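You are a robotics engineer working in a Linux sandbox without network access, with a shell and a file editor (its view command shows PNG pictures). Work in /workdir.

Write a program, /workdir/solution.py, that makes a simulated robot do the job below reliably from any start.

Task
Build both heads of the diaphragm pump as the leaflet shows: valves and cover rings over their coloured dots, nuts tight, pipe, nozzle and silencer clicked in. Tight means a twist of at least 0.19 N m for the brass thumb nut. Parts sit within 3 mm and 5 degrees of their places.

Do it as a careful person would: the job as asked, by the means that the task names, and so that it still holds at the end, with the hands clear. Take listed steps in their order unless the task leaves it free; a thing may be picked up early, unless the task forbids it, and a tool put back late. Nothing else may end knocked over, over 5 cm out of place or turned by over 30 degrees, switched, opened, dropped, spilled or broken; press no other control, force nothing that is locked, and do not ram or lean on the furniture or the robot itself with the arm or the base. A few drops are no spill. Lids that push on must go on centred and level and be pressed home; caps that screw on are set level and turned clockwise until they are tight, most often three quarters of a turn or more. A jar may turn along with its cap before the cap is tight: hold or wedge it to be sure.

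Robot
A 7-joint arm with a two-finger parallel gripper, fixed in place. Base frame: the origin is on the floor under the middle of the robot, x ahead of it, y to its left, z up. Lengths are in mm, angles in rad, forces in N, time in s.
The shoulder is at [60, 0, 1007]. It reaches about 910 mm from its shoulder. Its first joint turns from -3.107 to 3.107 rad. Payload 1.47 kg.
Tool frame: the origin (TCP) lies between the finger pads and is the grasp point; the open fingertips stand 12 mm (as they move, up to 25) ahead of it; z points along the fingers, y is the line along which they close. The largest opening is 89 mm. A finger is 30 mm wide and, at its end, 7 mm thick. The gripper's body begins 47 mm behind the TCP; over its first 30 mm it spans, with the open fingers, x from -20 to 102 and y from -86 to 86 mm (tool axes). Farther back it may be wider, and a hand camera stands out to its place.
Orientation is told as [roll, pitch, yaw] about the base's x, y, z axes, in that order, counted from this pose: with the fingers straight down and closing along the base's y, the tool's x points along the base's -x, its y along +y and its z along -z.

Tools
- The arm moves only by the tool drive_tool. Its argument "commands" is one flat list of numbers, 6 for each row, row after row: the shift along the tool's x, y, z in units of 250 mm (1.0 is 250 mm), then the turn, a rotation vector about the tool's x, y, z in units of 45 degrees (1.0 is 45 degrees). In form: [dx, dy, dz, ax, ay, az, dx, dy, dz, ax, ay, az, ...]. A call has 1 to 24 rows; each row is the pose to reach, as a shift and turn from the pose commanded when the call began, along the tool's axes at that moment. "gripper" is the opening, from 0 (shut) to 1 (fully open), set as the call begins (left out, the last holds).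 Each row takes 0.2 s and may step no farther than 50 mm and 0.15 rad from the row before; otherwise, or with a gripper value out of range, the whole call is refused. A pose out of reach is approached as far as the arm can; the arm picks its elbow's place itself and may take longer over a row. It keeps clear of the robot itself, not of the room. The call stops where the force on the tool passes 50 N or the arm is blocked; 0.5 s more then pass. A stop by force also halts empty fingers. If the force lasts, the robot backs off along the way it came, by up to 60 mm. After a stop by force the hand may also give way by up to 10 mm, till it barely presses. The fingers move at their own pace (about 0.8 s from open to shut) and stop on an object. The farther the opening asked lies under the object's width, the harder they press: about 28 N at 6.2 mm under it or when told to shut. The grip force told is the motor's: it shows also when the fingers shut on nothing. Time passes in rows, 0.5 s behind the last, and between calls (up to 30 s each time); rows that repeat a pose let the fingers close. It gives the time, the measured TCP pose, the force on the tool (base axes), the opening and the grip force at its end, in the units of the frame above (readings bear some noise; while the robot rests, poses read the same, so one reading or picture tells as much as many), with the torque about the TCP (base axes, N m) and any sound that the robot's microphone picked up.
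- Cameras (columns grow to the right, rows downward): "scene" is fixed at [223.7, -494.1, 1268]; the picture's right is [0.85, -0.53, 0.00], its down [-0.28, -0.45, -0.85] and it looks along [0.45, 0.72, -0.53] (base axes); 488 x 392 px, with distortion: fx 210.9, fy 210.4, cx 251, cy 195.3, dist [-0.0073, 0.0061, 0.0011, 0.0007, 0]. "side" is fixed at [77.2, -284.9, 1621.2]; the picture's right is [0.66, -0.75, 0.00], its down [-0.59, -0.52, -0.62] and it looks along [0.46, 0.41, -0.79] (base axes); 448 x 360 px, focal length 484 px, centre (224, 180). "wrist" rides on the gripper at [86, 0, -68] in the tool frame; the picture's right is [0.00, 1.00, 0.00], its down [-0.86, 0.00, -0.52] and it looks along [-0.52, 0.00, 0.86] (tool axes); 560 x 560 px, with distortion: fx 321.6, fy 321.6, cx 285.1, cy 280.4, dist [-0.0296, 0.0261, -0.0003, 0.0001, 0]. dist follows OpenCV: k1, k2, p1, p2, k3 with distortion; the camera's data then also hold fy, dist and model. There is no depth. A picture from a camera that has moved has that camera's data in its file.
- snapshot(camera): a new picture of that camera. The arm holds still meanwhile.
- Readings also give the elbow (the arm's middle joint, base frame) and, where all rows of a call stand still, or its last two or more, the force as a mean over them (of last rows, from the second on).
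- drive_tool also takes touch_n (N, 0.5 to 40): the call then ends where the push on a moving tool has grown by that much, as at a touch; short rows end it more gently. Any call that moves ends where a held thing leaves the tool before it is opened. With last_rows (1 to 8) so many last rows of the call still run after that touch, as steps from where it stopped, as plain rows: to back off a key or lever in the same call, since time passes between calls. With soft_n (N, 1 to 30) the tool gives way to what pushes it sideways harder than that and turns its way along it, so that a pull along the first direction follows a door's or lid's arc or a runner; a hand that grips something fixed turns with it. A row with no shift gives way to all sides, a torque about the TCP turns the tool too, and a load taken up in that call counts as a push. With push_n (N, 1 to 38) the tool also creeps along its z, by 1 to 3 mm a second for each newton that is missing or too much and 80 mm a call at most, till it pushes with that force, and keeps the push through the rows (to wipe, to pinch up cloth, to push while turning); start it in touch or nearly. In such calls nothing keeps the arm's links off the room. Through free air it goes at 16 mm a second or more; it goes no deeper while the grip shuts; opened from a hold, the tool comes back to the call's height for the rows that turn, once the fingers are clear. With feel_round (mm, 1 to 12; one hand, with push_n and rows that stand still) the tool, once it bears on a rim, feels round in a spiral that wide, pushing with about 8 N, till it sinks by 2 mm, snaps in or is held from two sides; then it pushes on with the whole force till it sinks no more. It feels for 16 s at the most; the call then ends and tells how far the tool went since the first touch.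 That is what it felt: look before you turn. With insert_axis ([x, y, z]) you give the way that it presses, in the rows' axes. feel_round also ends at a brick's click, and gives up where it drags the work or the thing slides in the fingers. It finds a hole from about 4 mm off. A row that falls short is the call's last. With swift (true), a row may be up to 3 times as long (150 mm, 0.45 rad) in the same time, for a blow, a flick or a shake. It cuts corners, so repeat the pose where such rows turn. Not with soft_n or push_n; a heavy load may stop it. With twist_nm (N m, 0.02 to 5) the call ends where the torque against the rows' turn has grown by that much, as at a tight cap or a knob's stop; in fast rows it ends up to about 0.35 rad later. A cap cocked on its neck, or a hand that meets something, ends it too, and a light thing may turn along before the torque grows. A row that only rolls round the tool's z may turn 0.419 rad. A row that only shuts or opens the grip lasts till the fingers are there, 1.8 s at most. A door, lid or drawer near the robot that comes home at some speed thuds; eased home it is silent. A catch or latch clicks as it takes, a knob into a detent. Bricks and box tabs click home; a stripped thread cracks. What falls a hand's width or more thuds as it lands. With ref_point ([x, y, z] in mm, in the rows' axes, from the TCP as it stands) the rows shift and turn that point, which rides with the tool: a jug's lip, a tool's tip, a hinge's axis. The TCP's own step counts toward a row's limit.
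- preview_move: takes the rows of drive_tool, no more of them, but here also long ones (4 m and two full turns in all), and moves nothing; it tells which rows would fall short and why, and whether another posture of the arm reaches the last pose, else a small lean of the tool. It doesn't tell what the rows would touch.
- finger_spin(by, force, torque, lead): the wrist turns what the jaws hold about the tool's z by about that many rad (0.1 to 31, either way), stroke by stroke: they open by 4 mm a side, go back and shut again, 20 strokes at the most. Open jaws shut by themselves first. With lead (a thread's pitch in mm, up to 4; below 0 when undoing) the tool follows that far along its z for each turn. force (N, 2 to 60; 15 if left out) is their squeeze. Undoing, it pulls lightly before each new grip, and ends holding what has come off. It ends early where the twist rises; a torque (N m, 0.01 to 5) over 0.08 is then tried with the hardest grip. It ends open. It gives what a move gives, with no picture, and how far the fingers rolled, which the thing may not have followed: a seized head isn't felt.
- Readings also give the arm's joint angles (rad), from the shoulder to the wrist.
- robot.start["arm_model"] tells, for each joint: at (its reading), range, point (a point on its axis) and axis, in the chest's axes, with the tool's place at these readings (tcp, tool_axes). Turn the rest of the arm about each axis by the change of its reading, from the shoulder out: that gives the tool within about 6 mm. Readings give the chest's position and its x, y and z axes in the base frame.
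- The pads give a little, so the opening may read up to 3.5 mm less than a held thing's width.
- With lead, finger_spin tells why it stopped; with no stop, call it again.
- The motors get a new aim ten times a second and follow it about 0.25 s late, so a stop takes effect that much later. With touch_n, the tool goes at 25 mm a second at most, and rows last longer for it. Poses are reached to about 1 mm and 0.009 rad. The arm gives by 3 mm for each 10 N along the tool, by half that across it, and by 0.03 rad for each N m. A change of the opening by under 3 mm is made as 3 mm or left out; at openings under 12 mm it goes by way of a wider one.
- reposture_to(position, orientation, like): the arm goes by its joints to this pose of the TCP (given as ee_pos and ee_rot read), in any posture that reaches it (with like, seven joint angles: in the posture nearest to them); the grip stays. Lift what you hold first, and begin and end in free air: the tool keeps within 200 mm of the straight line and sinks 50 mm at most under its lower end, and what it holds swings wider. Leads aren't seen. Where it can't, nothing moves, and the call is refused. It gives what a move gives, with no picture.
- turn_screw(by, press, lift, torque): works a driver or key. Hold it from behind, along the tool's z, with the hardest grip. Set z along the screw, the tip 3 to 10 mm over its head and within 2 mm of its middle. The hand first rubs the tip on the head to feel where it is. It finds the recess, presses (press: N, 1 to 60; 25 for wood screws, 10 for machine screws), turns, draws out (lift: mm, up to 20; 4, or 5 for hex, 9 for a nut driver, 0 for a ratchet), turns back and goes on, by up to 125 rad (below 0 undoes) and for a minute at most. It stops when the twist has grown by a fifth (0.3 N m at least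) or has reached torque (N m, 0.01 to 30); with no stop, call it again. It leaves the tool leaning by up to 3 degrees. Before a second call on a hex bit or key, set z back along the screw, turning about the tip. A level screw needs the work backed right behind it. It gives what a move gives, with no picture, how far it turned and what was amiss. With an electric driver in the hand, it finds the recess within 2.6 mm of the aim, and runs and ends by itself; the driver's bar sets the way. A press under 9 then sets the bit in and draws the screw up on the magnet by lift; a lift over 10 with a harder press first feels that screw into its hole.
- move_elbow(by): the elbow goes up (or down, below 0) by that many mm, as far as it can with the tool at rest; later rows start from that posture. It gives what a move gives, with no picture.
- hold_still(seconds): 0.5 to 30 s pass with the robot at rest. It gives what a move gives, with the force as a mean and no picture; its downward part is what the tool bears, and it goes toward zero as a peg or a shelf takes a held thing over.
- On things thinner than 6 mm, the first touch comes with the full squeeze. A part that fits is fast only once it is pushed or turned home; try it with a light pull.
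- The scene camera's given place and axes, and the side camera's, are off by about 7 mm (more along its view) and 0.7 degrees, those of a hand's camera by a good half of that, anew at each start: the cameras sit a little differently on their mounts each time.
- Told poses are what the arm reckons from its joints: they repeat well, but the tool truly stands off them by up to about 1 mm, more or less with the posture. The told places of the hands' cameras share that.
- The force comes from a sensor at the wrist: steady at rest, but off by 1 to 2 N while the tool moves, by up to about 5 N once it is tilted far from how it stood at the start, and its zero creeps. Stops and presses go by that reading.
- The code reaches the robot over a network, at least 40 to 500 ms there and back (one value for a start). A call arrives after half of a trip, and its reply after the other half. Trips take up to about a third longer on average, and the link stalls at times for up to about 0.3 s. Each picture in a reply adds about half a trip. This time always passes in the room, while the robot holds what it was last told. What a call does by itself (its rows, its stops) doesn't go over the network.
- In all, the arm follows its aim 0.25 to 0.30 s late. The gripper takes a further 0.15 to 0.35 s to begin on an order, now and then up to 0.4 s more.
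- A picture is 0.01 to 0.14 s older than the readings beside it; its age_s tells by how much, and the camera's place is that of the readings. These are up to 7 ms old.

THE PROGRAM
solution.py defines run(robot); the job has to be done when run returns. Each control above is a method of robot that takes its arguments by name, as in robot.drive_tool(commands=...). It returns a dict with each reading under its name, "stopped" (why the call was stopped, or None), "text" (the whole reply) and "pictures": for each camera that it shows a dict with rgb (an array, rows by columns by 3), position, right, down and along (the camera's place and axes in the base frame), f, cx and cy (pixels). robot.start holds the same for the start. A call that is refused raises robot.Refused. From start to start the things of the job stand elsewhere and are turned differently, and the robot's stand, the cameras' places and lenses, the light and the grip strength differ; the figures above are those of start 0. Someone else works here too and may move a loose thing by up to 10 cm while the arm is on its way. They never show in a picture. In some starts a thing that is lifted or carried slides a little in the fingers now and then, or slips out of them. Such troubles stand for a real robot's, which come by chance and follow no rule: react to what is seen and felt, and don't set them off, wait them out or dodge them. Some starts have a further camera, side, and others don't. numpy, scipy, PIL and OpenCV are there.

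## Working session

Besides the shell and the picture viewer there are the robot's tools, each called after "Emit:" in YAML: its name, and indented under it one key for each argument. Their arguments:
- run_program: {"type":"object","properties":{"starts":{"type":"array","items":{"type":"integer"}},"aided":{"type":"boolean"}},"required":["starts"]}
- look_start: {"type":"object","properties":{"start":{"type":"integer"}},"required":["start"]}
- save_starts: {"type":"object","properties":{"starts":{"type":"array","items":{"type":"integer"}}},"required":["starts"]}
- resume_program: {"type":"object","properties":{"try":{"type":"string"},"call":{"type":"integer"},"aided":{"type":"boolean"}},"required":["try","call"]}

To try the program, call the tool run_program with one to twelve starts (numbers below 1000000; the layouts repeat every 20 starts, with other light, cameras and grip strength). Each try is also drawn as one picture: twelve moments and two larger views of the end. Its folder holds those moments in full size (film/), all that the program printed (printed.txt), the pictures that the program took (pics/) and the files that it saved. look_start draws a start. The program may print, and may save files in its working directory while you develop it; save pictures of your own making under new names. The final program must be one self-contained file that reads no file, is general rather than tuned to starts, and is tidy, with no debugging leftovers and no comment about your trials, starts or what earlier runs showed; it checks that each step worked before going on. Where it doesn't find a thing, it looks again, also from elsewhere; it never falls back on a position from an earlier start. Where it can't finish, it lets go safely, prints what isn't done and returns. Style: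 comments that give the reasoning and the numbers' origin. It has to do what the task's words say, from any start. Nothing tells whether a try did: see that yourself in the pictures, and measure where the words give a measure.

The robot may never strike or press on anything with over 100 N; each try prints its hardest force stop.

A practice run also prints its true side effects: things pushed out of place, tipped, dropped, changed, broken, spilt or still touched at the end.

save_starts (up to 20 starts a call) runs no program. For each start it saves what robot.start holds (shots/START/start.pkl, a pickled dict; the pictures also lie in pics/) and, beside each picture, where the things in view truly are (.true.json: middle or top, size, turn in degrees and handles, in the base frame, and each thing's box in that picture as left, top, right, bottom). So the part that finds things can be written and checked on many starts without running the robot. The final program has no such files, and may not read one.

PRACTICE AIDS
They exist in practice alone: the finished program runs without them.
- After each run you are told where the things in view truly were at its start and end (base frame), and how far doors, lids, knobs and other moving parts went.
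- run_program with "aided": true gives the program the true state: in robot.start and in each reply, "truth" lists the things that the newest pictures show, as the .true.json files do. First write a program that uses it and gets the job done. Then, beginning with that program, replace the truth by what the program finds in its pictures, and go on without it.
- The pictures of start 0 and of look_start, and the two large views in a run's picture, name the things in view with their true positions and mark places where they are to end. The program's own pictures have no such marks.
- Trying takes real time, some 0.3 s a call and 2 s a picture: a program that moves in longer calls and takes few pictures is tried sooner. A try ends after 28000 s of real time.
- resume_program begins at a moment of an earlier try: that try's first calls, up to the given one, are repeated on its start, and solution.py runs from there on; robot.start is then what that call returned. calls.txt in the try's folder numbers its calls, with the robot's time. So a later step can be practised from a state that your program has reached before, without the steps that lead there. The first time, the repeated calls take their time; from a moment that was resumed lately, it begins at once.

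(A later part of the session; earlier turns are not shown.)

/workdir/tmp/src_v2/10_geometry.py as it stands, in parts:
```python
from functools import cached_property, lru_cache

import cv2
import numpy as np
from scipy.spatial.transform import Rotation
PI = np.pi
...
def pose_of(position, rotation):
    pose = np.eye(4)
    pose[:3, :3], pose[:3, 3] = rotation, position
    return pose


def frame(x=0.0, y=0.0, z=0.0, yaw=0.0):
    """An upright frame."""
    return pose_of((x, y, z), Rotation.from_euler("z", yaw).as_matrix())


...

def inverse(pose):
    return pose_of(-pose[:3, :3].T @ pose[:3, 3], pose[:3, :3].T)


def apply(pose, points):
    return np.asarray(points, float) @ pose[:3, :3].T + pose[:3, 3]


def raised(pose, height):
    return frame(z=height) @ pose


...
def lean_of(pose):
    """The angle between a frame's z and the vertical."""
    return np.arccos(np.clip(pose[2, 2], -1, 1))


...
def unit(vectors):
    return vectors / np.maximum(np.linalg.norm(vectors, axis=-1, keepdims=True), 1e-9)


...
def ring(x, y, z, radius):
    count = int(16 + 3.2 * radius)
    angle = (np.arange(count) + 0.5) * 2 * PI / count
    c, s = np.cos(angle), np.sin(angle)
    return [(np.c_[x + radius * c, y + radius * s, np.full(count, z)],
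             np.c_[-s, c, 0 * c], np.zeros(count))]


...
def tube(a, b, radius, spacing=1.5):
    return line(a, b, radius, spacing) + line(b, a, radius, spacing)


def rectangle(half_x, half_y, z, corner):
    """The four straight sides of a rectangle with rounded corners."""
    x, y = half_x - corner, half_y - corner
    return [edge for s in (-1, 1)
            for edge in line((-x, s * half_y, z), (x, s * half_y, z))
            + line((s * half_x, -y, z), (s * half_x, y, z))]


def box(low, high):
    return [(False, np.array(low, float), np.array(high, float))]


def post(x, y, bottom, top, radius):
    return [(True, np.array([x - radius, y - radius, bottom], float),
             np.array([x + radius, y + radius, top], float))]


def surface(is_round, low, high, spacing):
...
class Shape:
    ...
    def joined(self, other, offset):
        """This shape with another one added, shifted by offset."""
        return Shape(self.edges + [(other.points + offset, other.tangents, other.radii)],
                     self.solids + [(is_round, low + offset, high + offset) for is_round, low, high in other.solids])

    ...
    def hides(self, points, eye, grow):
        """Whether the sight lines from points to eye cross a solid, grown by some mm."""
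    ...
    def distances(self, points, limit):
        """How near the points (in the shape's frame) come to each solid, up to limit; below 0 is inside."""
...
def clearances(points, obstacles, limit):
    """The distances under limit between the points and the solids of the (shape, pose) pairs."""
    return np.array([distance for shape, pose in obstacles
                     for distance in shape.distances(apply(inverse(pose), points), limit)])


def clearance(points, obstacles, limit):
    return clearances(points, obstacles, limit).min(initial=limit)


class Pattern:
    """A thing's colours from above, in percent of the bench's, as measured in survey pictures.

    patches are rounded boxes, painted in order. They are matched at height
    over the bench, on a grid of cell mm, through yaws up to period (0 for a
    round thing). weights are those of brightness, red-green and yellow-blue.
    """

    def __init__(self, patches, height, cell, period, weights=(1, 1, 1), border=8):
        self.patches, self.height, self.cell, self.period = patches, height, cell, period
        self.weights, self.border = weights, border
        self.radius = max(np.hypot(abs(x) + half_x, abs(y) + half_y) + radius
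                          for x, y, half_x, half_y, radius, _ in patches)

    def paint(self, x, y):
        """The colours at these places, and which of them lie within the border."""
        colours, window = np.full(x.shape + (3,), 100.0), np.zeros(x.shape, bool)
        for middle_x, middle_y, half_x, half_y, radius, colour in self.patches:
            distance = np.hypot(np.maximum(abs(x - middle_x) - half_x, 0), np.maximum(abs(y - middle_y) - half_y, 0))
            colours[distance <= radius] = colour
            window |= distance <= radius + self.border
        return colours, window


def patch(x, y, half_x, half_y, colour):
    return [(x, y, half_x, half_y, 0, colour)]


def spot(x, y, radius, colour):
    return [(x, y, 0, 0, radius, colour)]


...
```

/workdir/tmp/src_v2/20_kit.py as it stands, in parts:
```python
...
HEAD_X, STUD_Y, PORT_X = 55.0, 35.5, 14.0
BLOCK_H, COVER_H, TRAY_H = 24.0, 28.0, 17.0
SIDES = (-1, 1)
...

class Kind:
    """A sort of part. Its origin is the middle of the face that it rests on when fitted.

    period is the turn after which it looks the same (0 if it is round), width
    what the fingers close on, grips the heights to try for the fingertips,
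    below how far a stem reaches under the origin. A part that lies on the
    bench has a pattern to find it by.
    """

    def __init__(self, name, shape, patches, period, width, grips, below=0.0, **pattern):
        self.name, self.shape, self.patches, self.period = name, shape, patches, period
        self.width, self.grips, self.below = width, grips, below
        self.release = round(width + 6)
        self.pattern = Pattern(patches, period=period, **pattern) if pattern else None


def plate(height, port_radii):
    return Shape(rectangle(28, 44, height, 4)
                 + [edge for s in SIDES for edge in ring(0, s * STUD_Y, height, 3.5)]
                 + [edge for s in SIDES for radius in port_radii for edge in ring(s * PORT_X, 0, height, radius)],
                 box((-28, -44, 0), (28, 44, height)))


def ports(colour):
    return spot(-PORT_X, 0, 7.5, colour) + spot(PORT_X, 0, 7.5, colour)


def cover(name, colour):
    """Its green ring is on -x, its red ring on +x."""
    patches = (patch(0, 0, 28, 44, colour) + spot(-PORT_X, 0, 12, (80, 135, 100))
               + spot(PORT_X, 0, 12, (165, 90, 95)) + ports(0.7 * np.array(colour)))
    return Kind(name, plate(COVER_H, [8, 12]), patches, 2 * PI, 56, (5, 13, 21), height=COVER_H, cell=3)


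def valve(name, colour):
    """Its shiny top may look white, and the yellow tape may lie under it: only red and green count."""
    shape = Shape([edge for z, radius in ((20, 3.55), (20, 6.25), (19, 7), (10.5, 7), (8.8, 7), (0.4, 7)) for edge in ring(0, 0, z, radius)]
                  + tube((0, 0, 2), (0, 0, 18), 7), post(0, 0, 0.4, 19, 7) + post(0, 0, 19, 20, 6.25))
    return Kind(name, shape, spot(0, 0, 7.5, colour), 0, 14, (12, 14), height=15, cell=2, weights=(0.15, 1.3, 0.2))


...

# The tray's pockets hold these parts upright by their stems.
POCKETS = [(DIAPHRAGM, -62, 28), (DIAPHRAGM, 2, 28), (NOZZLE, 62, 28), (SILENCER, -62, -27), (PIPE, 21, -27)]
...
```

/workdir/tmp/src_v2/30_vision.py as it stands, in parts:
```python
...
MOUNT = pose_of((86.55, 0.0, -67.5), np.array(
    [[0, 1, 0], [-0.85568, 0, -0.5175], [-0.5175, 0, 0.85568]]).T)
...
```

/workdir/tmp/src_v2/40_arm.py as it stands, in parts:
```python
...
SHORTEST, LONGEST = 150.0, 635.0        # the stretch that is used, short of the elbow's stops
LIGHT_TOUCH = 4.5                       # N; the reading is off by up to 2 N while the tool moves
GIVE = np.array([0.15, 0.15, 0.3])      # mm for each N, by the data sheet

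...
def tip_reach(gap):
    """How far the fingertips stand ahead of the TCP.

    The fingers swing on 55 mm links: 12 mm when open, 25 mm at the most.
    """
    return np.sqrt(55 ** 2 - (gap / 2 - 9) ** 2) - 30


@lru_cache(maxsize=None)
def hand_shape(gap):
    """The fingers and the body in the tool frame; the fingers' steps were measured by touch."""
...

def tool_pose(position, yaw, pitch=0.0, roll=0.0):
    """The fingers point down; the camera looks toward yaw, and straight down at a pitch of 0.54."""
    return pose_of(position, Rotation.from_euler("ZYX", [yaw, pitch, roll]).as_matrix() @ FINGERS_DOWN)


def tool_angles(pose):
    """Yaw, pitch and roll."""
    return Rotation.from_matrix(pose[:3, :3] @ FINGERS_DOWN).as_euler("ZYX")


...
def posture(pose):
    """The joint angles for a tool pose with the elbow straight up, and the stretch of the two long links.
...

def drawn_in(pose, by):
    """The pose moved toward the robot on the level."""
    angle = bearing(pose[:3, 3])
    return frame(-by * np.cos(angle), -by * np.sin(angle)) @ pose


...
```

View /workdir/tmp/a.png

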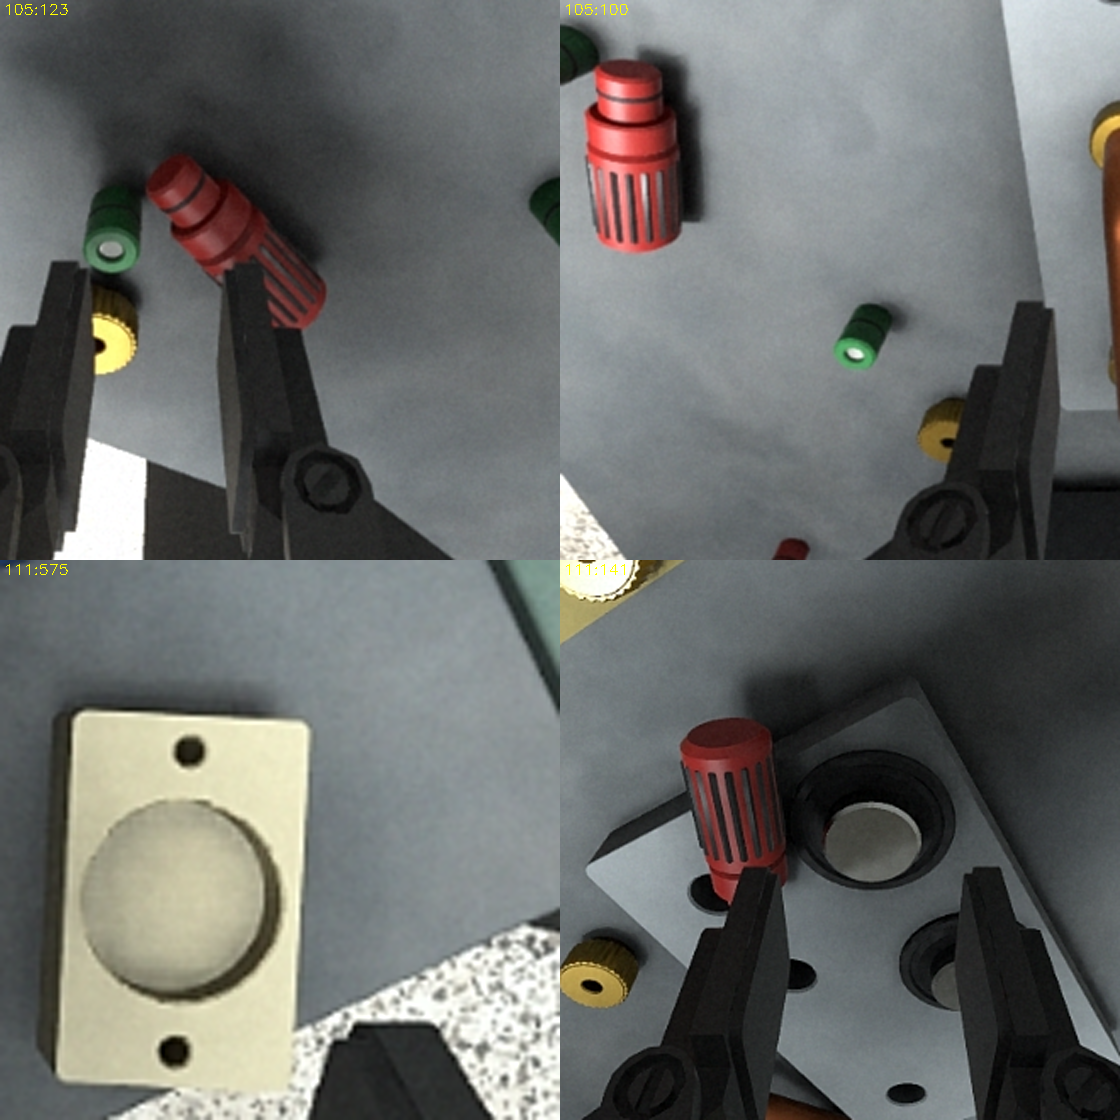

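```bash
cd /workdir && python3 - <<'E'
import re
p='src/10_geometry.py'; s=open(p).read()
s=s.replace('''from functools import cached_property, lru_cache
''','''from functools import cached_property, lru_cache
from itertools import product
from operator import itemgetter
''')
s=s.replace('''def inverse(pose):''','''def tilted(about_x, about_y=0.0):
    return pose_of((0, 0, 0), Rotation.from_euler("xy", [about_x, about_y]).as_matrix())


def inverse(pose):''')
s=s.replace('''class Pattern:''','''def lathe(sections, rings):
    """A turned body about z: sections are (bottom, top, radius), rings its round edges as (z, radius)."""
    sides = [edge for bottom, top, radius in sections if top - bottom > 4
             for edge in tube((0, 0, bottom + 1), (0, 0, top - 1), radius)]
    return Shape(sides + [edge for z, radius in rings for edge in ring(0, 0, z, radius)],
                 [solid for section in sections for solid in post(0, 0, *section)])


def ground(x, y, floor, things):
    """The height of the topmost solid at these places, of things that stand upright on floor."""
    heights = np.full(x.shape, float(floor))
    for shape, pose in things:
        local = apply(inverse(pose), np.stack([x, y, heights], axis=-1))[..., :2]
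        for _, low, high in shape.solids if lean_of(pose) < 0.05 else ():
            inside = np.all((local > low[:2]) & (local < high[:2]), axis=-1)
            heights[inside] = np.maximum(heights[inside], pose[2, 3] + high[2])
    return heights


class Pattern:''')
open(p,'w').write(s)

p='src/20_kit.py'; s=open(p).read()
a=s.index('class Kind:'); b=s.index("# The tray's pockets")
s=s[:a]+'''class Kind:
    """A sort of part. Its origin is the middle of the face that it rests on when fitted.

    patches are its colours when upright, pattern its looks on the bench, and
    period the turn after which it looks the same (0 if it is round).
    An upright part is gripped across its width, with the fingertips at one of
    the heights tips. A fallen one is gripped at one of the holds: a point, the
    axis along which the fingers close (0 for x, 2 for z) and the width there.
    rests are the tilts about x at which it can be let go so that it stays
    upright, on its side and upside down.
    """

    def __init__(self, name, shape, patches, pattern, period, width, tips, holds, rests):
        self.name, self.shape, self.patches, self.pattern, self.period = name, shape, patches, pattern, period
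        self.width, self.tips, self.holds, self.rests = width, tips, holds, rests
        low, high = shape.skin.min(axis=0), shape.skin.max(axis=0)
        self.below = max(-low[2], 0)            # how far a stem reaches under the origin
        self.middle = (low + high) / 2
        self.radius = np.linalg.norm(shape.skin - self.middle, axis=1).max()
        self.is_plate = width > 50


# A part with a broad foot rights itself from a tilt of 0.2; the valve would topple at 0.6.
BROAD_FOOT = ((0, 0.2), (PI / 2,), (PI,))


def plate(name, height, rings, patches, period):
    """rings are the round edges of its ports and hollows, as (x, z, radius)."""
    corners = [(s * 24, t * 40) for s in SIDES for t in SIDES]
    shape = Shape(rectangle(28, 44, height, 4) + rectangle(28, 44, 0, 4)
                  + [edge for corner in corners for edge in tube((*corner, 3), (*corner, height - 3), 4, 2.5)]
                  + [edge for s in SIDES for z in (0, height) for edge in ring(0, s * STUD_Y, z, 3.5)]
                  + [edge for x, z, radius in rings for edge in ring(x, 0, z, radius)],
                  box((-28, -44, 0), (28, 44, height)))
    holds = ([((0, y, height / 2), 0, 56) for y in (0, -30, 30)]
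             + [((x, y, height / 2), 2, height) for x in (-16, 16) for y in (0, -30, 30)])
    return Kind(name, shape, patches, Pattern(patches, height, 3, period), period, 56, (5, 13, 21), holds, BROAD_FOOT)


def ports(colour):
    return spot(-PORT_X, 0, 7.5, colour) + spot(PORT_X, 0, 7.5, colour)


def cover(name, colour):
    """Its green ring is on -x, its red ring on +x."""
    patches = (patch(0, 0, 28, 44, colour) + spot(-PORT_X, 0, 12, (80, 135, 100))
               + spot(PORT_X, 0, 12, (165, 90, 95)) + ports(0.7 * np.array(colour)))
    rings = [(s * PORT_X, z, radius) for s in SIDES for z, radius in ((COVER_H, 8), (COVER_H, 12), (0, 8))]
    return plate(name, COVER_H, rings, patches, 2 * PI)


def valve(name, colour):
    """Its shiny top may look white, and the yellow tape may lie under it: only red and green count."""
    shape = lathe([(0.4, 19, 7), (19, 20, 6.25)],
                  [(20, 3.55), (20, 6.25), (19, 7), (10.5, 7), (8.8, 7), (0.4, 7), (0.4, 5)])
    patches = spot(0, 0, 7.5, colour)
    holds = [((0, 0, z), 0, 14) for z in (10, 5, 14.5, 17)] + [((0, 0, 10), 2, 20)]
    return Kind(name, shape, patches, Pattern(patches, 14, 2, 0, (0.15, 1.3, 0.2)), 0, 14, (12, 14), holds, BROAD_FOOT)


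def diaphragm():
    """Let go at a tilt of 1.2, it drops onto its rim and stem."""
    shape = lathe([(-12, 0, 4), (0, 2, 23), (2, 10.6, 13), (10.6, 11.6, 12.2)],
                  [(-12, 4), (0, 23.1), (2, 23.1), (10.6, 13.1), (11.6, 12.2)])
    black = spot(0, 0, 23, (55, 54, 54))
    return Kind("diaphragm", shape, black + spot(0, 0, 13, (134, 131, 126)), Pattern(black, 10, 3, 0), 0, 26, (3.5,),
                [((0, 0, 7), 0, 26), ((0, 0, 1), 0, 46)], ((0,), (1.2,), (PI,)))


def nut():
    shape = lathe([(0, 5, 10), (5, 14.9, 12.3)], [(14.9, 3.3), (14.9, 12), (5, 12.3), (0, 10), (0, 3.3)])
    patches = spot(0, 0, 12.5, (152, 125, 67)) + spot(0, 0, 3.5, (90, 75, 45))
    holds = [((0, 0, z), 0, 24.6) for z in (10, 7, 13)] + [((0, 0, 7.5), 2, 15)]
    return Kind("thumb nut", shape, patches, Pattern(patches, 13, 2, 0, (0.5, 1, 1)), 0, 24.6, (4, 7), holds,
                ((0, 0.3), (PI / 2, PI / 2 + 0.2), (PI,)))


# The pipe, the nozzle and the silencer have the same push-in stem and collar.
PLUG = lathe([(-12.6, 0, 7), (0, 8.3, 10)], [(-12.6, 6.5), (-6.5, 7), (0, 10), (8.3, 10)])


def pipe():
    """It lies on its collars and its bar, at a tilt of 1.75."""
    shape = Shape(tube((-26, 0, 34.4), (26, 0, 34.4), 5.9), box((-44, -4.2, 30.2), (44, 4.2, 38.6)))
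    for s in SIDES:
        leg = Shape(tube((0, 0, 10), (0, 0, 20), 5.9), post(0, 0, 8.3, 34, 5.9))
        shape = shape.joined(PLUG.joined(leg, np.zeros(3)), np.array([s * 41, 0, 0]))
    copper = (125, 85, 55)
    lying = patch(0, 20, 47, 6, copper) + patch(-41, -3, 7, 23, copper) + patch(41, -3, 7, 23, copper)
    holds = [((s * 41, 0, 4), 0, 20) for s in SIDES] + [((0, 0, 34.4), 2, 11.8)]
    return Kind("pipe", shape, patch(0, 0, 47, 7, copper), Pattern(lying, 10, 3, 2 * PI, (0.15, 1, 1)), PI, 11.8,
                (23.5,), holds, ((0,), (1.75,)))


def nozzle():
    """It lies on its collar and its tip, at a tilt of 1.75."""
    shape = PLUG.joined(lathe([(8.3, 33.5, 5.5)], [(33.5, 3.1)]), np.zeros(3))
    green = (44, 77, 49)
    holds = [((0, 0, 4), 0, 20), ((0, 0, 16), 0, 12), ((0, 0, 26), 0, 12), ((0, 0, 10.5), 2, 46)]
    return Kind("nozzle", shape, spot(0, 0, 10, green), Pattern(patch(0, 0, 22, 7, green), 10, 2, PI, (0.15, 1.3, 0.2)),
                0, 12, (10.5,), holds, ((0,), (1.75,)))


def silencer():
    shape = PLUG.joined(lathe([(9, 42.5, 10.8)], [(42.5, 10.6)]), np.zeros(3))
    holds = [((0, 0, z), 0, 21.6) for z in (15, 25, 35)] + [((0, 0, 15), 2, 55)]
    return Kind("silencer", shape, spot(0, 0, 11, (66, 36, 36)),
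                Pattern(patch(0, 0, 26, 10, (110, 55, 55)), 14, 3, PI, (0.15, 1.3, 0.2)),
                0, 22, (20,), holds, ((0,), (PI / 2,), (PI,)))


BLOCK = plate("valve block", BLOCK_H, [(-PORT_X, BLOCK_H, 7.3), (PORT_X, BLOCK_H, 7.3), (0, 0, 24)],
              patch(0, 0, 28, 44, (180, 169, 144)) + ports((113, 105, 88)), PI)
GREEN_VALVE, RED_VALVE = valve("green valve", (70, 118, 80)), valve("red valve", (140, 75, 72))
BLUE_COVER, SILVER_COVER = cover("blue cover", (46, 78, 129)), cover("silver cover", (148, 147, 146))
DIAPHRAGM, NUT, PIPE, NOZZLE, SILENCER = diaphragm(), nut(), pipe(), nozzle(), silencer()

'''+s[b:]
open(p,'w').write(s)
E
cat > src/50_planning.py <<'E'


# ---------------------------------------------------------------------------
# Choosing grips
# ---------------------------------------------------------------------------

# The robot's own column, as wide as it looks in the pictures.
COLUMN = (Shape([], post(30, 0, 0, 1100, 110)), np.eye(4))


class Grip:
    """A way to hold a part: tool is the tool's pose in the part's frame, width what the fingers close on."""

    def __init__(self, tool, width, margin, cost, is_upright=False, suits_fitting=False):
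        self.tool, self.width, self.is_upright, self.suits_fitting = tool, width, is_upright, suits_fitting
        self.opening, self.release = round(width + 2 * margin), round(width + 6)
        self.cost = cost + 0.4 * (6 - margin)


@lru_cache(maxsize=None)
def upright_grips(kind):
    """The grips from above, the best first. The fingers close along the part's x (the pipe's y).

    The cost rises as the hold gets shallower, more slanted or more off
    centre. Only the plates can be taken off centre or with a roll.
    """
    grips = []
    rolls, alongs = ((0, -0.12, 0.12), (0, -25, 25)) if kind.is_plate else ((0,), (0,))
    yaws = (0,) if kind is PIPE else (PI / 2, -PI / 2) if kind.period == 2 * PI else (PI / 2,)
    for tips, margin, pitch, roll, along, yaw in product(kind.tips, (6, 3), np.arange(-5, 6) * 0.15, rolls, alongs, yaws):
        height = tips + abs(np.sin(roll)) * (kind.width / 2 + margin + 7)
        # A pitched hand moves sideways till the part is near the fingertips' lower corner.
        shift = along + np.clip(27 * pitch, -8, 8)
        tool = tool_pose((0, 0, height), yaw, pitch, roll) @ frame(shift, 0, -tip_reach(kind.width))
        cost = 0.15 * (height - kind.tips[0]) + 6 * abs(pitch) + 20 * abs(roll) + 0.06 * abs(along)
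        # A nut is spun about the tool's axis, so it has to be held square.
        suits_fitting = roll == 0 and along == 0 and abs(pitch) < (0.1 if kind is NUT else 0.2)
        grips.append(Grip(tool, kind.width, margin, cost, True, suits_fitting))
    return sorted(grips, key=lambda grip: grip.cost)


def hold_grips(kind):
    """The grips from all round the holds; the hold lies depth mm up the pad and across mm off its middle."""
    for (point, axis, width), angle in product(kind.holds, np.arange(0, 2 * PI, 0.1)):
        hold = frame(*point) @ tilted(0, PI / 4 * axis) @ tool_pose((0, 0, 0), PI / 2, angle)
        off_centre = np.linalg.norm(point - kind.middle) / kind.radius
        for across, depth, margin in product((0, -6, 6, -11, 11), (3.5, 5, 8, 13), (6, 3)):
            tool = hold.copy()
            tool[:3, 3] = apply(hold, (across, 0, depth - tip_reach(width)))
            yield Grip(tool, width, margin, 8 + 2 * off_centre + 6 / depth + 0.06 * abs(across))


def lean_cost(tool, width, bench):
    """How awkward the hand's lean is; infinite if its shut fingers or its camera would touch the bench."""
    if tool[2, 2] > -0.3 or abs(tool[2, 1]) > 0.35:
        return np.inf
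    lowest = tool[2, 3] + np.min(hand_corners(round(width)) @ tool[2, :3]) - bench
    return 2 * np.arccos(min(-tool[2, 2], 1)) ** 4 + np.exp(1.2 - lowest) if lowest > 1.2 else np.inf


def pose_cost(tool, gap, obstacles, target):
    """How awkward a tool pose is; infinite if it is out of reach or the hand would touch something.

    Everything stands on the bench, so the way straight down to a free pose is free too.
    target is the place that the camera should see from 30 mm higher.
    """
    joints, stretch = posture(tool)
    # The joints stop at 3.05; the wrist locks where the sixth is straight, and flips over beyond that.
    wrist = abs(joints[6])
    if wrist > 2.7 or abs(joints[4]) > 1.7 or not 0.3 < joints[5] < 2.6 or not SHORTEST <= stretch <= LONGEST:
        return np.inf
    room = clearances(arm_points(tool, gap), obstacles, 14)
    if np.any(room < 1):
        return np.inf
    eye = apply(raised(tool, 30), MOUNT[:3, 3])
    hidden = any(shape.hides(apply(inverse(pose), [target]), apply(inverse(pose), eye), 0)[0]
                 for shape, pose in obstacles)
    return 3 * np.sum(np.exp(-room / 4)) + (wrist / 2.7) ** 4 + 3 * hidden


def passes_part(kind, pose, grip):
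    """Whether the hand comes down past the part itself, and the fingers then meet only its hold."""
    skin, tool = apply(pose, kind.shape.skin), pose @ grip.tool
    swept = np.vstack([skin - (0, 0, height) for height in range(0, 60, 6)])
    return (clearance(swept, [(hand_shape(grip.opening), tool)], 2) == 2
            and clearance(skin, [(hand_shape(round(grip.width + 3)), tool)], 0.5) == 0.5)


class Site:
    """A place where the hand takes or leaves a part, with the things round it.

    frames are those of the part that its symmetry makes equal.
    """

    def __init__(self, kind, pose, obstacles, bench, seat=None):
        self.kind, self.pose, self.obstacles, self.bench, self.seat = kind, pose, obstacles, bench, seat
        self.frames = [pose @ frame(yaw=yaw) for yaw in np.arange(0, 2 * PI - 0.01, kind.period or PI / 12)]
        top = apply(pose, kind.shape.skin)[:, 2].max()
        self.target = np.r_[apply(pose, kind.middle)[:2], pose[2, 3] + seat.entry - kind.below + 1 if seat else top]
        self.rated = {}

    def cost_of(self, grip, pose):
        tool = pose @ grip.tool
        cost = lean_cost(tool, grip.width, self.bench)
        if cost < np.inf:
            cost += pose_cost(tool, grip.release if self.seat else grip.opening, self.obstacles, self.target)
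        return cost if cost == np.inf or grip.is_upright or passes_part(self.kind, pose, grip) else np.inf

    def rate(self, grip):
        """The cost of the grip here, and the part's frame in which it costs that."""
        if grip not in self.rated:
            self.rated[grip] = min(((self.cost_of(grip, pose), pose) for pose in self.frames), key=itemgetter(0))
        return self.rated[grip]


class Plan:
    """The best upright grip that suits all the sites; poses are the part's frames there."""

    def __init__(self, sites):
        self.sites, self.cost, self.grip, self.poses = sites, np.inf, None, []
        is_fitting = any(site.seat for site in sites)
        for grip in upright_grips(sites[0].kind):
            if grip.suits_fitting or not is_fitting:
                cost = grip.cost
                for site in sites:
                    cost += site.rate(grip)[0] if cost < self.cost else 0
                if cost < self.cost:
                    self.cost, self.grip, self.poses = cost, grip, [site.rate(grip)[1] for site in sites]


@lru_cache(maxsize=None)
def ways_to_rest(kind):
    """For each of its rests: all (cost, grip, part's frame) to hold it so over the origin of a bare bench."""
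    grips, ways = upright_grips(kind) + list(hold_grips(kind)), []
    for tilts in kind.rests:
        rated = []
        for choice, tilt in enumerate(tilts):
            pose = tilted(tilt) @ frame(*-kind.middle)
            pose = raised(pose, -apply(pose, kind.shape.skin)[:, 2].min())
            rated += [(grip.cost + choice + lean_cost(turned @ grip.tool, grip.width, 0), grip, turned)
                      for turned in (pose, pose @ frame(yaw=PI)) for grip in grips]
        ways.append(sorted((way for way in rated if way[0] < np.inf), key=itemgetter(0)))
    return ways


def best_way(ways, site):
    """Of these ways to put a part down, the (grip, frame) that best suits taking it at site, or None."""
    least, best = np.inf, None
    for cost, grip, pose in ways:
        if cost + site.rate(grip)[0] < least if cost < least else False:
            if grip.is_upright or passes_part(site.kind, pose, grip):
                least, best = cost + site.rate(grip)[0], (grip, pose)
    return best


@lru_cache(maxsize=None)
def turning_grip(kind, rest):
    """The best grip to turn the part from that rest to the one before it, where nothing is in the way.

    A quarter turn needs the whole range of the hand: it leans about 60 degrees
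    with the camera up, and about 30 with the camera down.
    """
    after, before = ways_to_rest(kind)[rest - 1:rest + 1]
    onward = {grip: (cost, pose) for cost, grip, pose in reversed(after)}
    both = sorted(((cost + onward[grip][0], grip, pose) for cost, grip, pose in before if grip in onward),
                  key=itemgetter(0))
    return next(grip for _, grip, pose in both
                if passes_part(kind, pose, grip) and passes_part(kind, onward[grip][1], grip))
E
python3 - <<'E'
p='/workdir/src/40_arm.py'; s=open(p).read()
a=s.index('@lru_cache(maxsize=None)\ndef hand_points'); b=s.index('def tool_pose')
s=s[:a]+'''def hand_solids(gap):
    """The fingers and the body; then the camera's bracket, the camera and the wrist."""
    return (hand_shape(gap).solids + box((20, -20, -77), (110, 20, -62)),
            box((45, -20, -122), (110, 20, -77)) + box((-45, -60, -290), (45, 60, -77)))


@lru_cache(maxsize=None)
def hand_points(gap):
    """Points on the whole hand; near the fingers they are too close together to miss a stud."""
    near, far = hand_solids(gap)
    return np.concatenate([surface(*solid, 5) for solid in near] + [surface(*solid, 15) for solid in far])


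@lru_cache(maxsize=None)
def hand_corners(gap):
    return np.concatenate([surface(*solid, 1000) for solids in hand_solids(gap) for solid in solids])


'''+s[b:]
s=s.replace('''def drawn_in(pose, by):''','''def arm_points(pose, gap):
    """Points on the hand, and on a forearm 120 mm thick, which comes low when the hand leans."""
    turn, upper, _, bend = posture(pose)[0][:4]
    forearm = frame(yaw=turn) @ tilted(0, upper + bend)
    outward = unit(forearm[:3, 2] - (forearm[:3, 2] @ pose[:3, 2]) * pose[:3, 2])
    forearm[:3, 3] = apply(pose, (0, 0, -246.7)) - 76 * outward
    return np.vstack([apply(pose, hand_points(round(gap))), apply(forearm, FOREARM)])


def drawn_in(pose, by):''')
s=s.replace('''GIVE = np''','''FOREARM = surface(*post(0, 0, -250, 50, 60)[0], 40)
GIVE = np''')
open(p,'w').write(s)
E
cat > dev/t9.py <<'E'
import sys,time; sys.path.insert(0,'/workdir/dev')
from off import *
for kind in (GREEN_VALVE,NUT,BLOCK,BLUE_COVER,PIPE,NOZZLE,SILENCER,DIAPHRAGM):
    t=time.time(); W=ways_to_rest(kind); print(kind.name,[len(w) for w in W],round(time.time()-t,1),kind.middle,kind.radius.round(1))
    for rest in range(1,len(W)):
        try: g=turning_grip(kind,rest)
        except StopIteration: print('  none',rest); continue
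        for r in (rest,rest-1):
            c,_,p=next(w for w in W[r] if w[1] is g); tool=p@g.tool
            print('  ',rest,'tilt',np.degrees(lean_of(p)).round(),'pitch',np.degrees(tool_angles(tool)[1]).round(),'width',g.width,'low',apply(tool,hand_corners(round(g.width)))[:,2].min().round(1),'tip in part',apply(g.tool,(0,0,tip_reach(g.width))),round(c,1),round(g.cost,1))
E
python3 dev/t9.py
```

```text
green valve [5228, 730, 1444] 0.4 [ 0.   0.  10.2] 12.0
   1 tilt 90.0 pitch 57.0 width 14 low 1.4 tip in part [-0.   -7.25  5.52] 13.8 11.1
   1 tilt 11.0 pitch -22.0 width 14 low 2.2 tip in part [-0.   -7.25  5.52] 12.5 11.1
   2 tilt 180.0 pitch -20.0 width 14 low 3.0 tip in part [ 0.    9.19 11.98] 11.4 11.2
   2 tilt 90.0 pitch 70.0 width 14 low 1.7 tip in part [ 0.    9.19 11.98] 16.4 11.2
thumb nut [3582, 5332, 284] 0.4 [0.   0.   7.45] 14.4
   1 tilt 90.0 pitch 51.0 width 24.6 low 1.9 tip in part [-0.   -1.5   5.33] 12.1 10.3
   1 tilt 17.0 pitch -22.0 width 24.6 low 2.9 tip in part [-0.   -1.5   5.33] 11.6 10.3
   2 tilt 180.0 pitch 66.0 width 24.6 low 2.2 tip in part [ 0.    8.99 -1.07] 13.9 9.9
   2 tilt 101.0 pitch -12.0 width 24.6 low 3.0 tip in part [ 0.    8.99 -1.07] 11.1 9.9
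valve block [7802, 13790, 1980] 0.6 [ 0.  0. 12.] 53.5
   1 tilt 90.0 pitch 64.0 width 56 low 23.3 tip in part [0.   7.2  8.48] 5.9 2.7
   1 tilt 0.0 pitch -26.0 width 56 low 2.0 tip in part [0.   7.2  8.48] 3.3 2.7
   2 tilt 180.0 pitch 43.0 width 56 low 3.4 tip in part [ 0.   13.49 10.24] 10.2 9.4
   2 tilt 90.0 pitch -47.0 width 56 low 8.2 tip in part [ 0.   13.49 10.24] 10.3 9.4
blue cover [10616, 13988, 2496] 0.8 [ 0.  0. 14.] 54.0
   1 tilt 90.0 pitch 64.0 width 56 low 23.3 tip in part [ 0.   -7.2   8.48] 5.9 2.7
   1 tilt 0.0 pitch -26.0 width 56 low 2.0 tip in part [ 0.   -7.2   8.48] 3.3 2.7
   2 tilt 180.0 pitch 49.0 width 56 low 2.5 tip in part [ 0.   17.03 14.17] 10.5 9.1
   2 tilt 90.0 pitch -41.0 width 56 low 17.2 tip in part [ 0.   17.03 14.17] 9.6 9.1
pipe [2228, 1116] 0.1 [ 0.  0. 13.] 54.1
  none 1
nozzle [4532, 984] 0.3 [ 0.    0.   10.45] 24.1
   1 tilt 100.0 pitch 55.0 width 12 low 1.4 tip in part [-0.   -5.33 15.76] 14.2 11.7
   1 tilt 0.0 pitch -45.0 width 12 low 12.3 tip in part [-0.   -5.33 15.76] 12.4 11.7
silencer [5208, 2126, 3100] 0.3 [ 0.    0.   14.95] 29.6
   1 tilt 90.0 pitch 51.0 width 21.6 low 2.4 tip in part [-0.   -3.48  1.85] 10.9 9.4
   1 tilt 0.0 pitch -39.0 width 21.6 low 5.0 tip in part [-0.   -3.48  1.85] 9.9 9.4
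   2 tilt 180.0 pitch -42.0 width 21.6 low 4.0 tip in part [ 0.    2.71 28.33] 10.1 9.4
   2 tilt 90.0 pitch 48.0 width 21.6 low 2.2 tip in part [ 0.    2.71 28.33] 10.7 9.4
diaphragm [2052, 2954, 540] 0.1 [ 0.   0.  -0.2] 23.1
   1 tilt 69.0 pitch 69.0 width 26 low 8.7 tip in part [0.  0.  3.5] 4.1 0.0
   1 tilt 0.0 pitch 0.0 width 26 low 15.5 tip in part [0.  0.  3.5] 0.0 0.0
   2 tilt 180.0 pitch 72.0 width 46 low 5.3 tip in part [ 0.    8.14 -7.93] 15.0 10.0
   2 tilt 69.0 pitch -39.0 width 46 low 1.5 tip in part [ 0.    8.14 -7.93] 11.1 10.0
```

```bash
cd /workdir && python3 - <<'E'
p='src/50_planning.py'; s=open(p).read()
s=s.replace('''        self.cost = cost + 0.4 * (6 - margin)

''','''        self.cost = cost + 0.4 * (6 - margin)

    def backed(self, tool, by):
        """The tool drawn off the part: straight up, or else along the fingers, which may reach under it."""
        return raised(tool, by) if self.is_upright else tool @ frame(z=-by)

''',1)
a=s.index('def passes_part'); b=s.index('class Site:')
s=s[:a]+'''def passes_part(kind, grip):
    """Whether the hand gets past the part itself, and the fingers then meet only its hold."""
    skin = apply(inverse(grip.tool), kind.shape.skin)
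    swept = np.vstack([skin + (0, 0, way) for way in range(0, 60, 6)])
    return grip.is_upright or not (hand_shape(grip.opening).distances(swept, 2)
                                   or hand_shape(round(grip.width + 3)).distances(skin, 0.5))


'''+s[b:]
s=s.replace('''        if cost < np.inf:
            cost += pose_cost(tool, grip.release if self.seat else grip.opening, self.obstacles, self.target)
        return cost if cost == np.inf or grip.is_upright or passes_part(self.kind, pose, grip) else np.inf
''','''        if cost < np.inf:
            cost += pose_cost(tool, grip.release if self.seat else grip.opening, self.obstacles, self.target)
        return cost
''')
s=s.replace('''        if cost + site.rate(grip)[0] < least if cost < least else False:
            if grip.is_upright or passes_part(site.kind, pose, grip):
                least, best = cost + site.rate(grip)[0], (grip, pose)
''','''        if cost < least and cost + site.rate(grip)[0] < least and passes_part(site.kind, grip):
            least, best = cost + site.rate(grip)[0], (grip, pose)
''')
a=s.index('    onward = {grip')
s=s[:a]+'''    onward = {grip: cost for cost, grip, _ in reversed(after)}
    both = sorted(((cost + onward[grip], grip) for cost, grip, _ in before if grip in onward), key=itemgetter(0))
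    return next(grip for _, grip in both if passes_part(kind, grip))
'''
open(p,'w').write(s)
p='src/20_kit.py'; s=open(p).read()
s=s.replace('''# A part with a broad foot rights itself from a tilt of 0.2; the valve would topple at 0.6.
BROAD_FOOT = ((0, 0.2), (PI / 2,), (PI,))
''','''# Let go at a slight tilt, a stubby part settles by itself; the valve would topple only at 0.6.
STUBBY_RESTS = ((0, 0.2), (PI / 2, PI / 2 + 0.2), (PI,))
''').replace("56, (5, 13, 21), holds, BROAD_FOOT)","56, (5, 13, 21), holds,\n                ((0,), (PI / 2,), (PI,)))").replace("holds, BROAD_FOOT)","holds, STUBBY_RESTS)").replace("((0, 0.3), (PI / 2, PI / 2 + 0.2), (PI,)))","STUBBY_RESTS)")
open(p,'w').write(s)
E
python3 dev/t9.py
```

```text
green valve [5228, 1770, 1444] 0.4 [ 0.   0.  10.2] 12.0
   1 tilt 90.0 pitch 57.0 width 14 low 1.4 tip in part [-0.   -7.25  5.52] 13.8 11.1
   1 tilt 11.0 pitch -22.0 width 14 low 2.2 tip in part [-0.   -7.25  5.52] 12.5 11.1
   2 tilt 180.0 pitch -20.0 width 14 low 1.6 tip in part [ 0.    8.69 13.4 ] 11.4 10.7
   2 tilt 101.0 pitch 59.0 width 14 low 3.3 tip in part [ 0.    8.69 13.4 ] 14.1 10.7
thumb nut [3400, 5332, 284] 0.4 [0.   0.   7.45] 14.4
   1 tilt 90.0 pitch 57.0 width 24.6 low 1.8 tip in part [-0.   -2.25  5.52] 12.8 10.3
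   1 tilt 11.0 pitch -22.0 width 24.6 low 2.3 tip in part [-0.   -2.25  5.52] 11.7 10.3
   2 tilt 180.0 pitch 66.0 width 24.6 low 2.2 tip in part [ 0.    8.99 -1.07] 13.9 9.9
   2 tilt 101.0 pitch -12.0 width 24.6 low 3.0 tip in part [ 0.    8.99 -1.07] 11.1 9.9
valve block [2928, 13790, 1980] 0.5 [ 0.  0. 12.] 53.5
   1 tilt 90.0 pitch 64.0 width 56 low 23.3 tip in part [0.   7.2  8.48] 5.9 2.7
   1 tilt 0.0 pitch -26.0 width 56 low 2.0 tip in part [0.   7.2  8.48] 3.3 2.7
   2 tilt 180.0 pitch 43.0 width 56 low 3.4 tip in part [ 0.   13.49 10.24] 10.2 9.4
   2 tilt 90.0 pitch -47.0 width 56 low 8.2 tip in part [ 0.   13.49 10.24] 10.3 9.4
blue cover [4332, 13988, 2496] 0.6 [ 0.  0. 14.] 54.0
   1 tilt 90.0 pitch 64.0 width 56 low 23.3 tip in part [ 0.   -7.2   8.48] 5.9 2.7
   1 tilt 0.0 pitch -26.0 width 56 low 2.0 tip in part [ 0.   -7.2   8.48] 3.3 2.7
   2 tilt 180.0 pitch 49.0 width 56 low 2.5 tip in part [ 0.   17.03 14.17] 10.5 9.1
   2 tilt 90.0 pitch -41.0 width 56 low 17.2 tip in part [ 0.   17.03 14.17] 9.6 9.1
pipe [2228, 1116] 0.1 [ 0.  0. 13.] 54.1
  none 1
nozzle [4532, 984] 0.2 [ 0.    0.   10.45] 24.1
   1 tilt 100.0 pitch 55.0 width 12 low 1.4 tip in part [-0.   -5.33 15.76] 14.2 11.7
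   1 tilt 0.0 pitch -45.0 width 12 low 12.3 tip in part [-0.   -5.33 15.76] 12.4 11.7
silencer [5208, 2126, 3100] 0.3 [ 0.    0.   14.95] 29.6
   1 tilt 90.0 pitch 51.0 width 21.6 low 2.4 tip in part [-0.   -3.48  1.85] 10.9 9.4
   1 tilt 0.0 pitch -39.0 width 21.6 low 5.0 tip in part [-0.   -3.48  1.85] 9.9 9.4
   2 tilt 180.0 pitch -42.0 width 21.6 low 4.0 tip in part [ 0.    2.71 28.33] 10.1 9.4
   2 tilt 90.0 pitch 48.0 width 21.6 low 2.2 tip in part [ 0.    2.71 28.33] 10.7 9.4
diaphragm [2052, 2954, 540] 0.3 [ 0.   0.  -0.2] 23.1
   1 tilt 69.0 pitch 69.0 width 26 low 8.7 tip in part [0.  0.  3.5] 4.1 0.0
   1 tilt 0.0 pitch 0.0 width 26 low 15.5 tip in part [0.  0.  3.5] 0.0 0.0
   2 tilt 180.0 pitch 72.0 width 46 low 5.3 tip in part [ 0.    8.14 -7.93] 15.0 10.0
   2 tilt 69.0 pitch -39.0 width 46 low 1.5 tip in part [ 0.    8.14 -7.93] 11.1 10.0
```

```bash
cd /workdir && sed -i 's/product((0, -6, 6, -11, 11), (3.5, 5, 8, 13), (6, 3))/product((0, -5, 5, -8, 8, -11, 11), (3.5, 5, 8, 13), (6, 3))/' src/50_planning.py && sed -i 's/holds = \[((s \* 41, 0, 4), 0, 20) for s in SIDES\]/holds = [((s * 41, 0, 6.5), 0, 20) for s in SIDES]/; s/holds = \[((0, 0, 4), 0, 20), ((0, 0, 16)/holds = [((0, 0, 6.5), 0, 20), ((0, 0, 16)/' src/20_kit.py && python3 dev/t9.py | grep -A2 -E 'pipe|nozzle|green'
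```

```text
green valve [7264, 2300, 2024] 0.6 [ 0.   0.  10.2] 12.0
   1 tilt 90.0 pitch 57.0 width 14 low 1.4 tip in part [-0.   -7.25  5.52] 13.8 11.1
   1 tilt 11.0 pitch -22.0 width 14 low 2.2 tip in part [-0.   -7.25  5.52] 12.5 11.1
--
pipe [3636, 1440] 0.2 [ 0.  0. 13.] 54.1
   1 tilt 100.0 pitch 67.0 width 20 low 2.0 tip in part [41.   -3.92 -2.08] 15.4 11.2
   1 tilt 0.0 pitch -33.0 width 20 low 2.3 tip in part [41.   -3.92 -2.08] 11.8 11.2
nozzle [6604, 1278] 0.3 [ 0.    0.   10.45] 24.1
   1 tilt 100.0 pitch 67.0 width 20 low 1.8 tip in part [-0.   -3.92 -2.08] 14.3 10.0
   1 tilt 0.0 pitch -33.0 width 20 low 2.3 tip in part [-0.   -3.92 -2.08] 10.6 10.0
```

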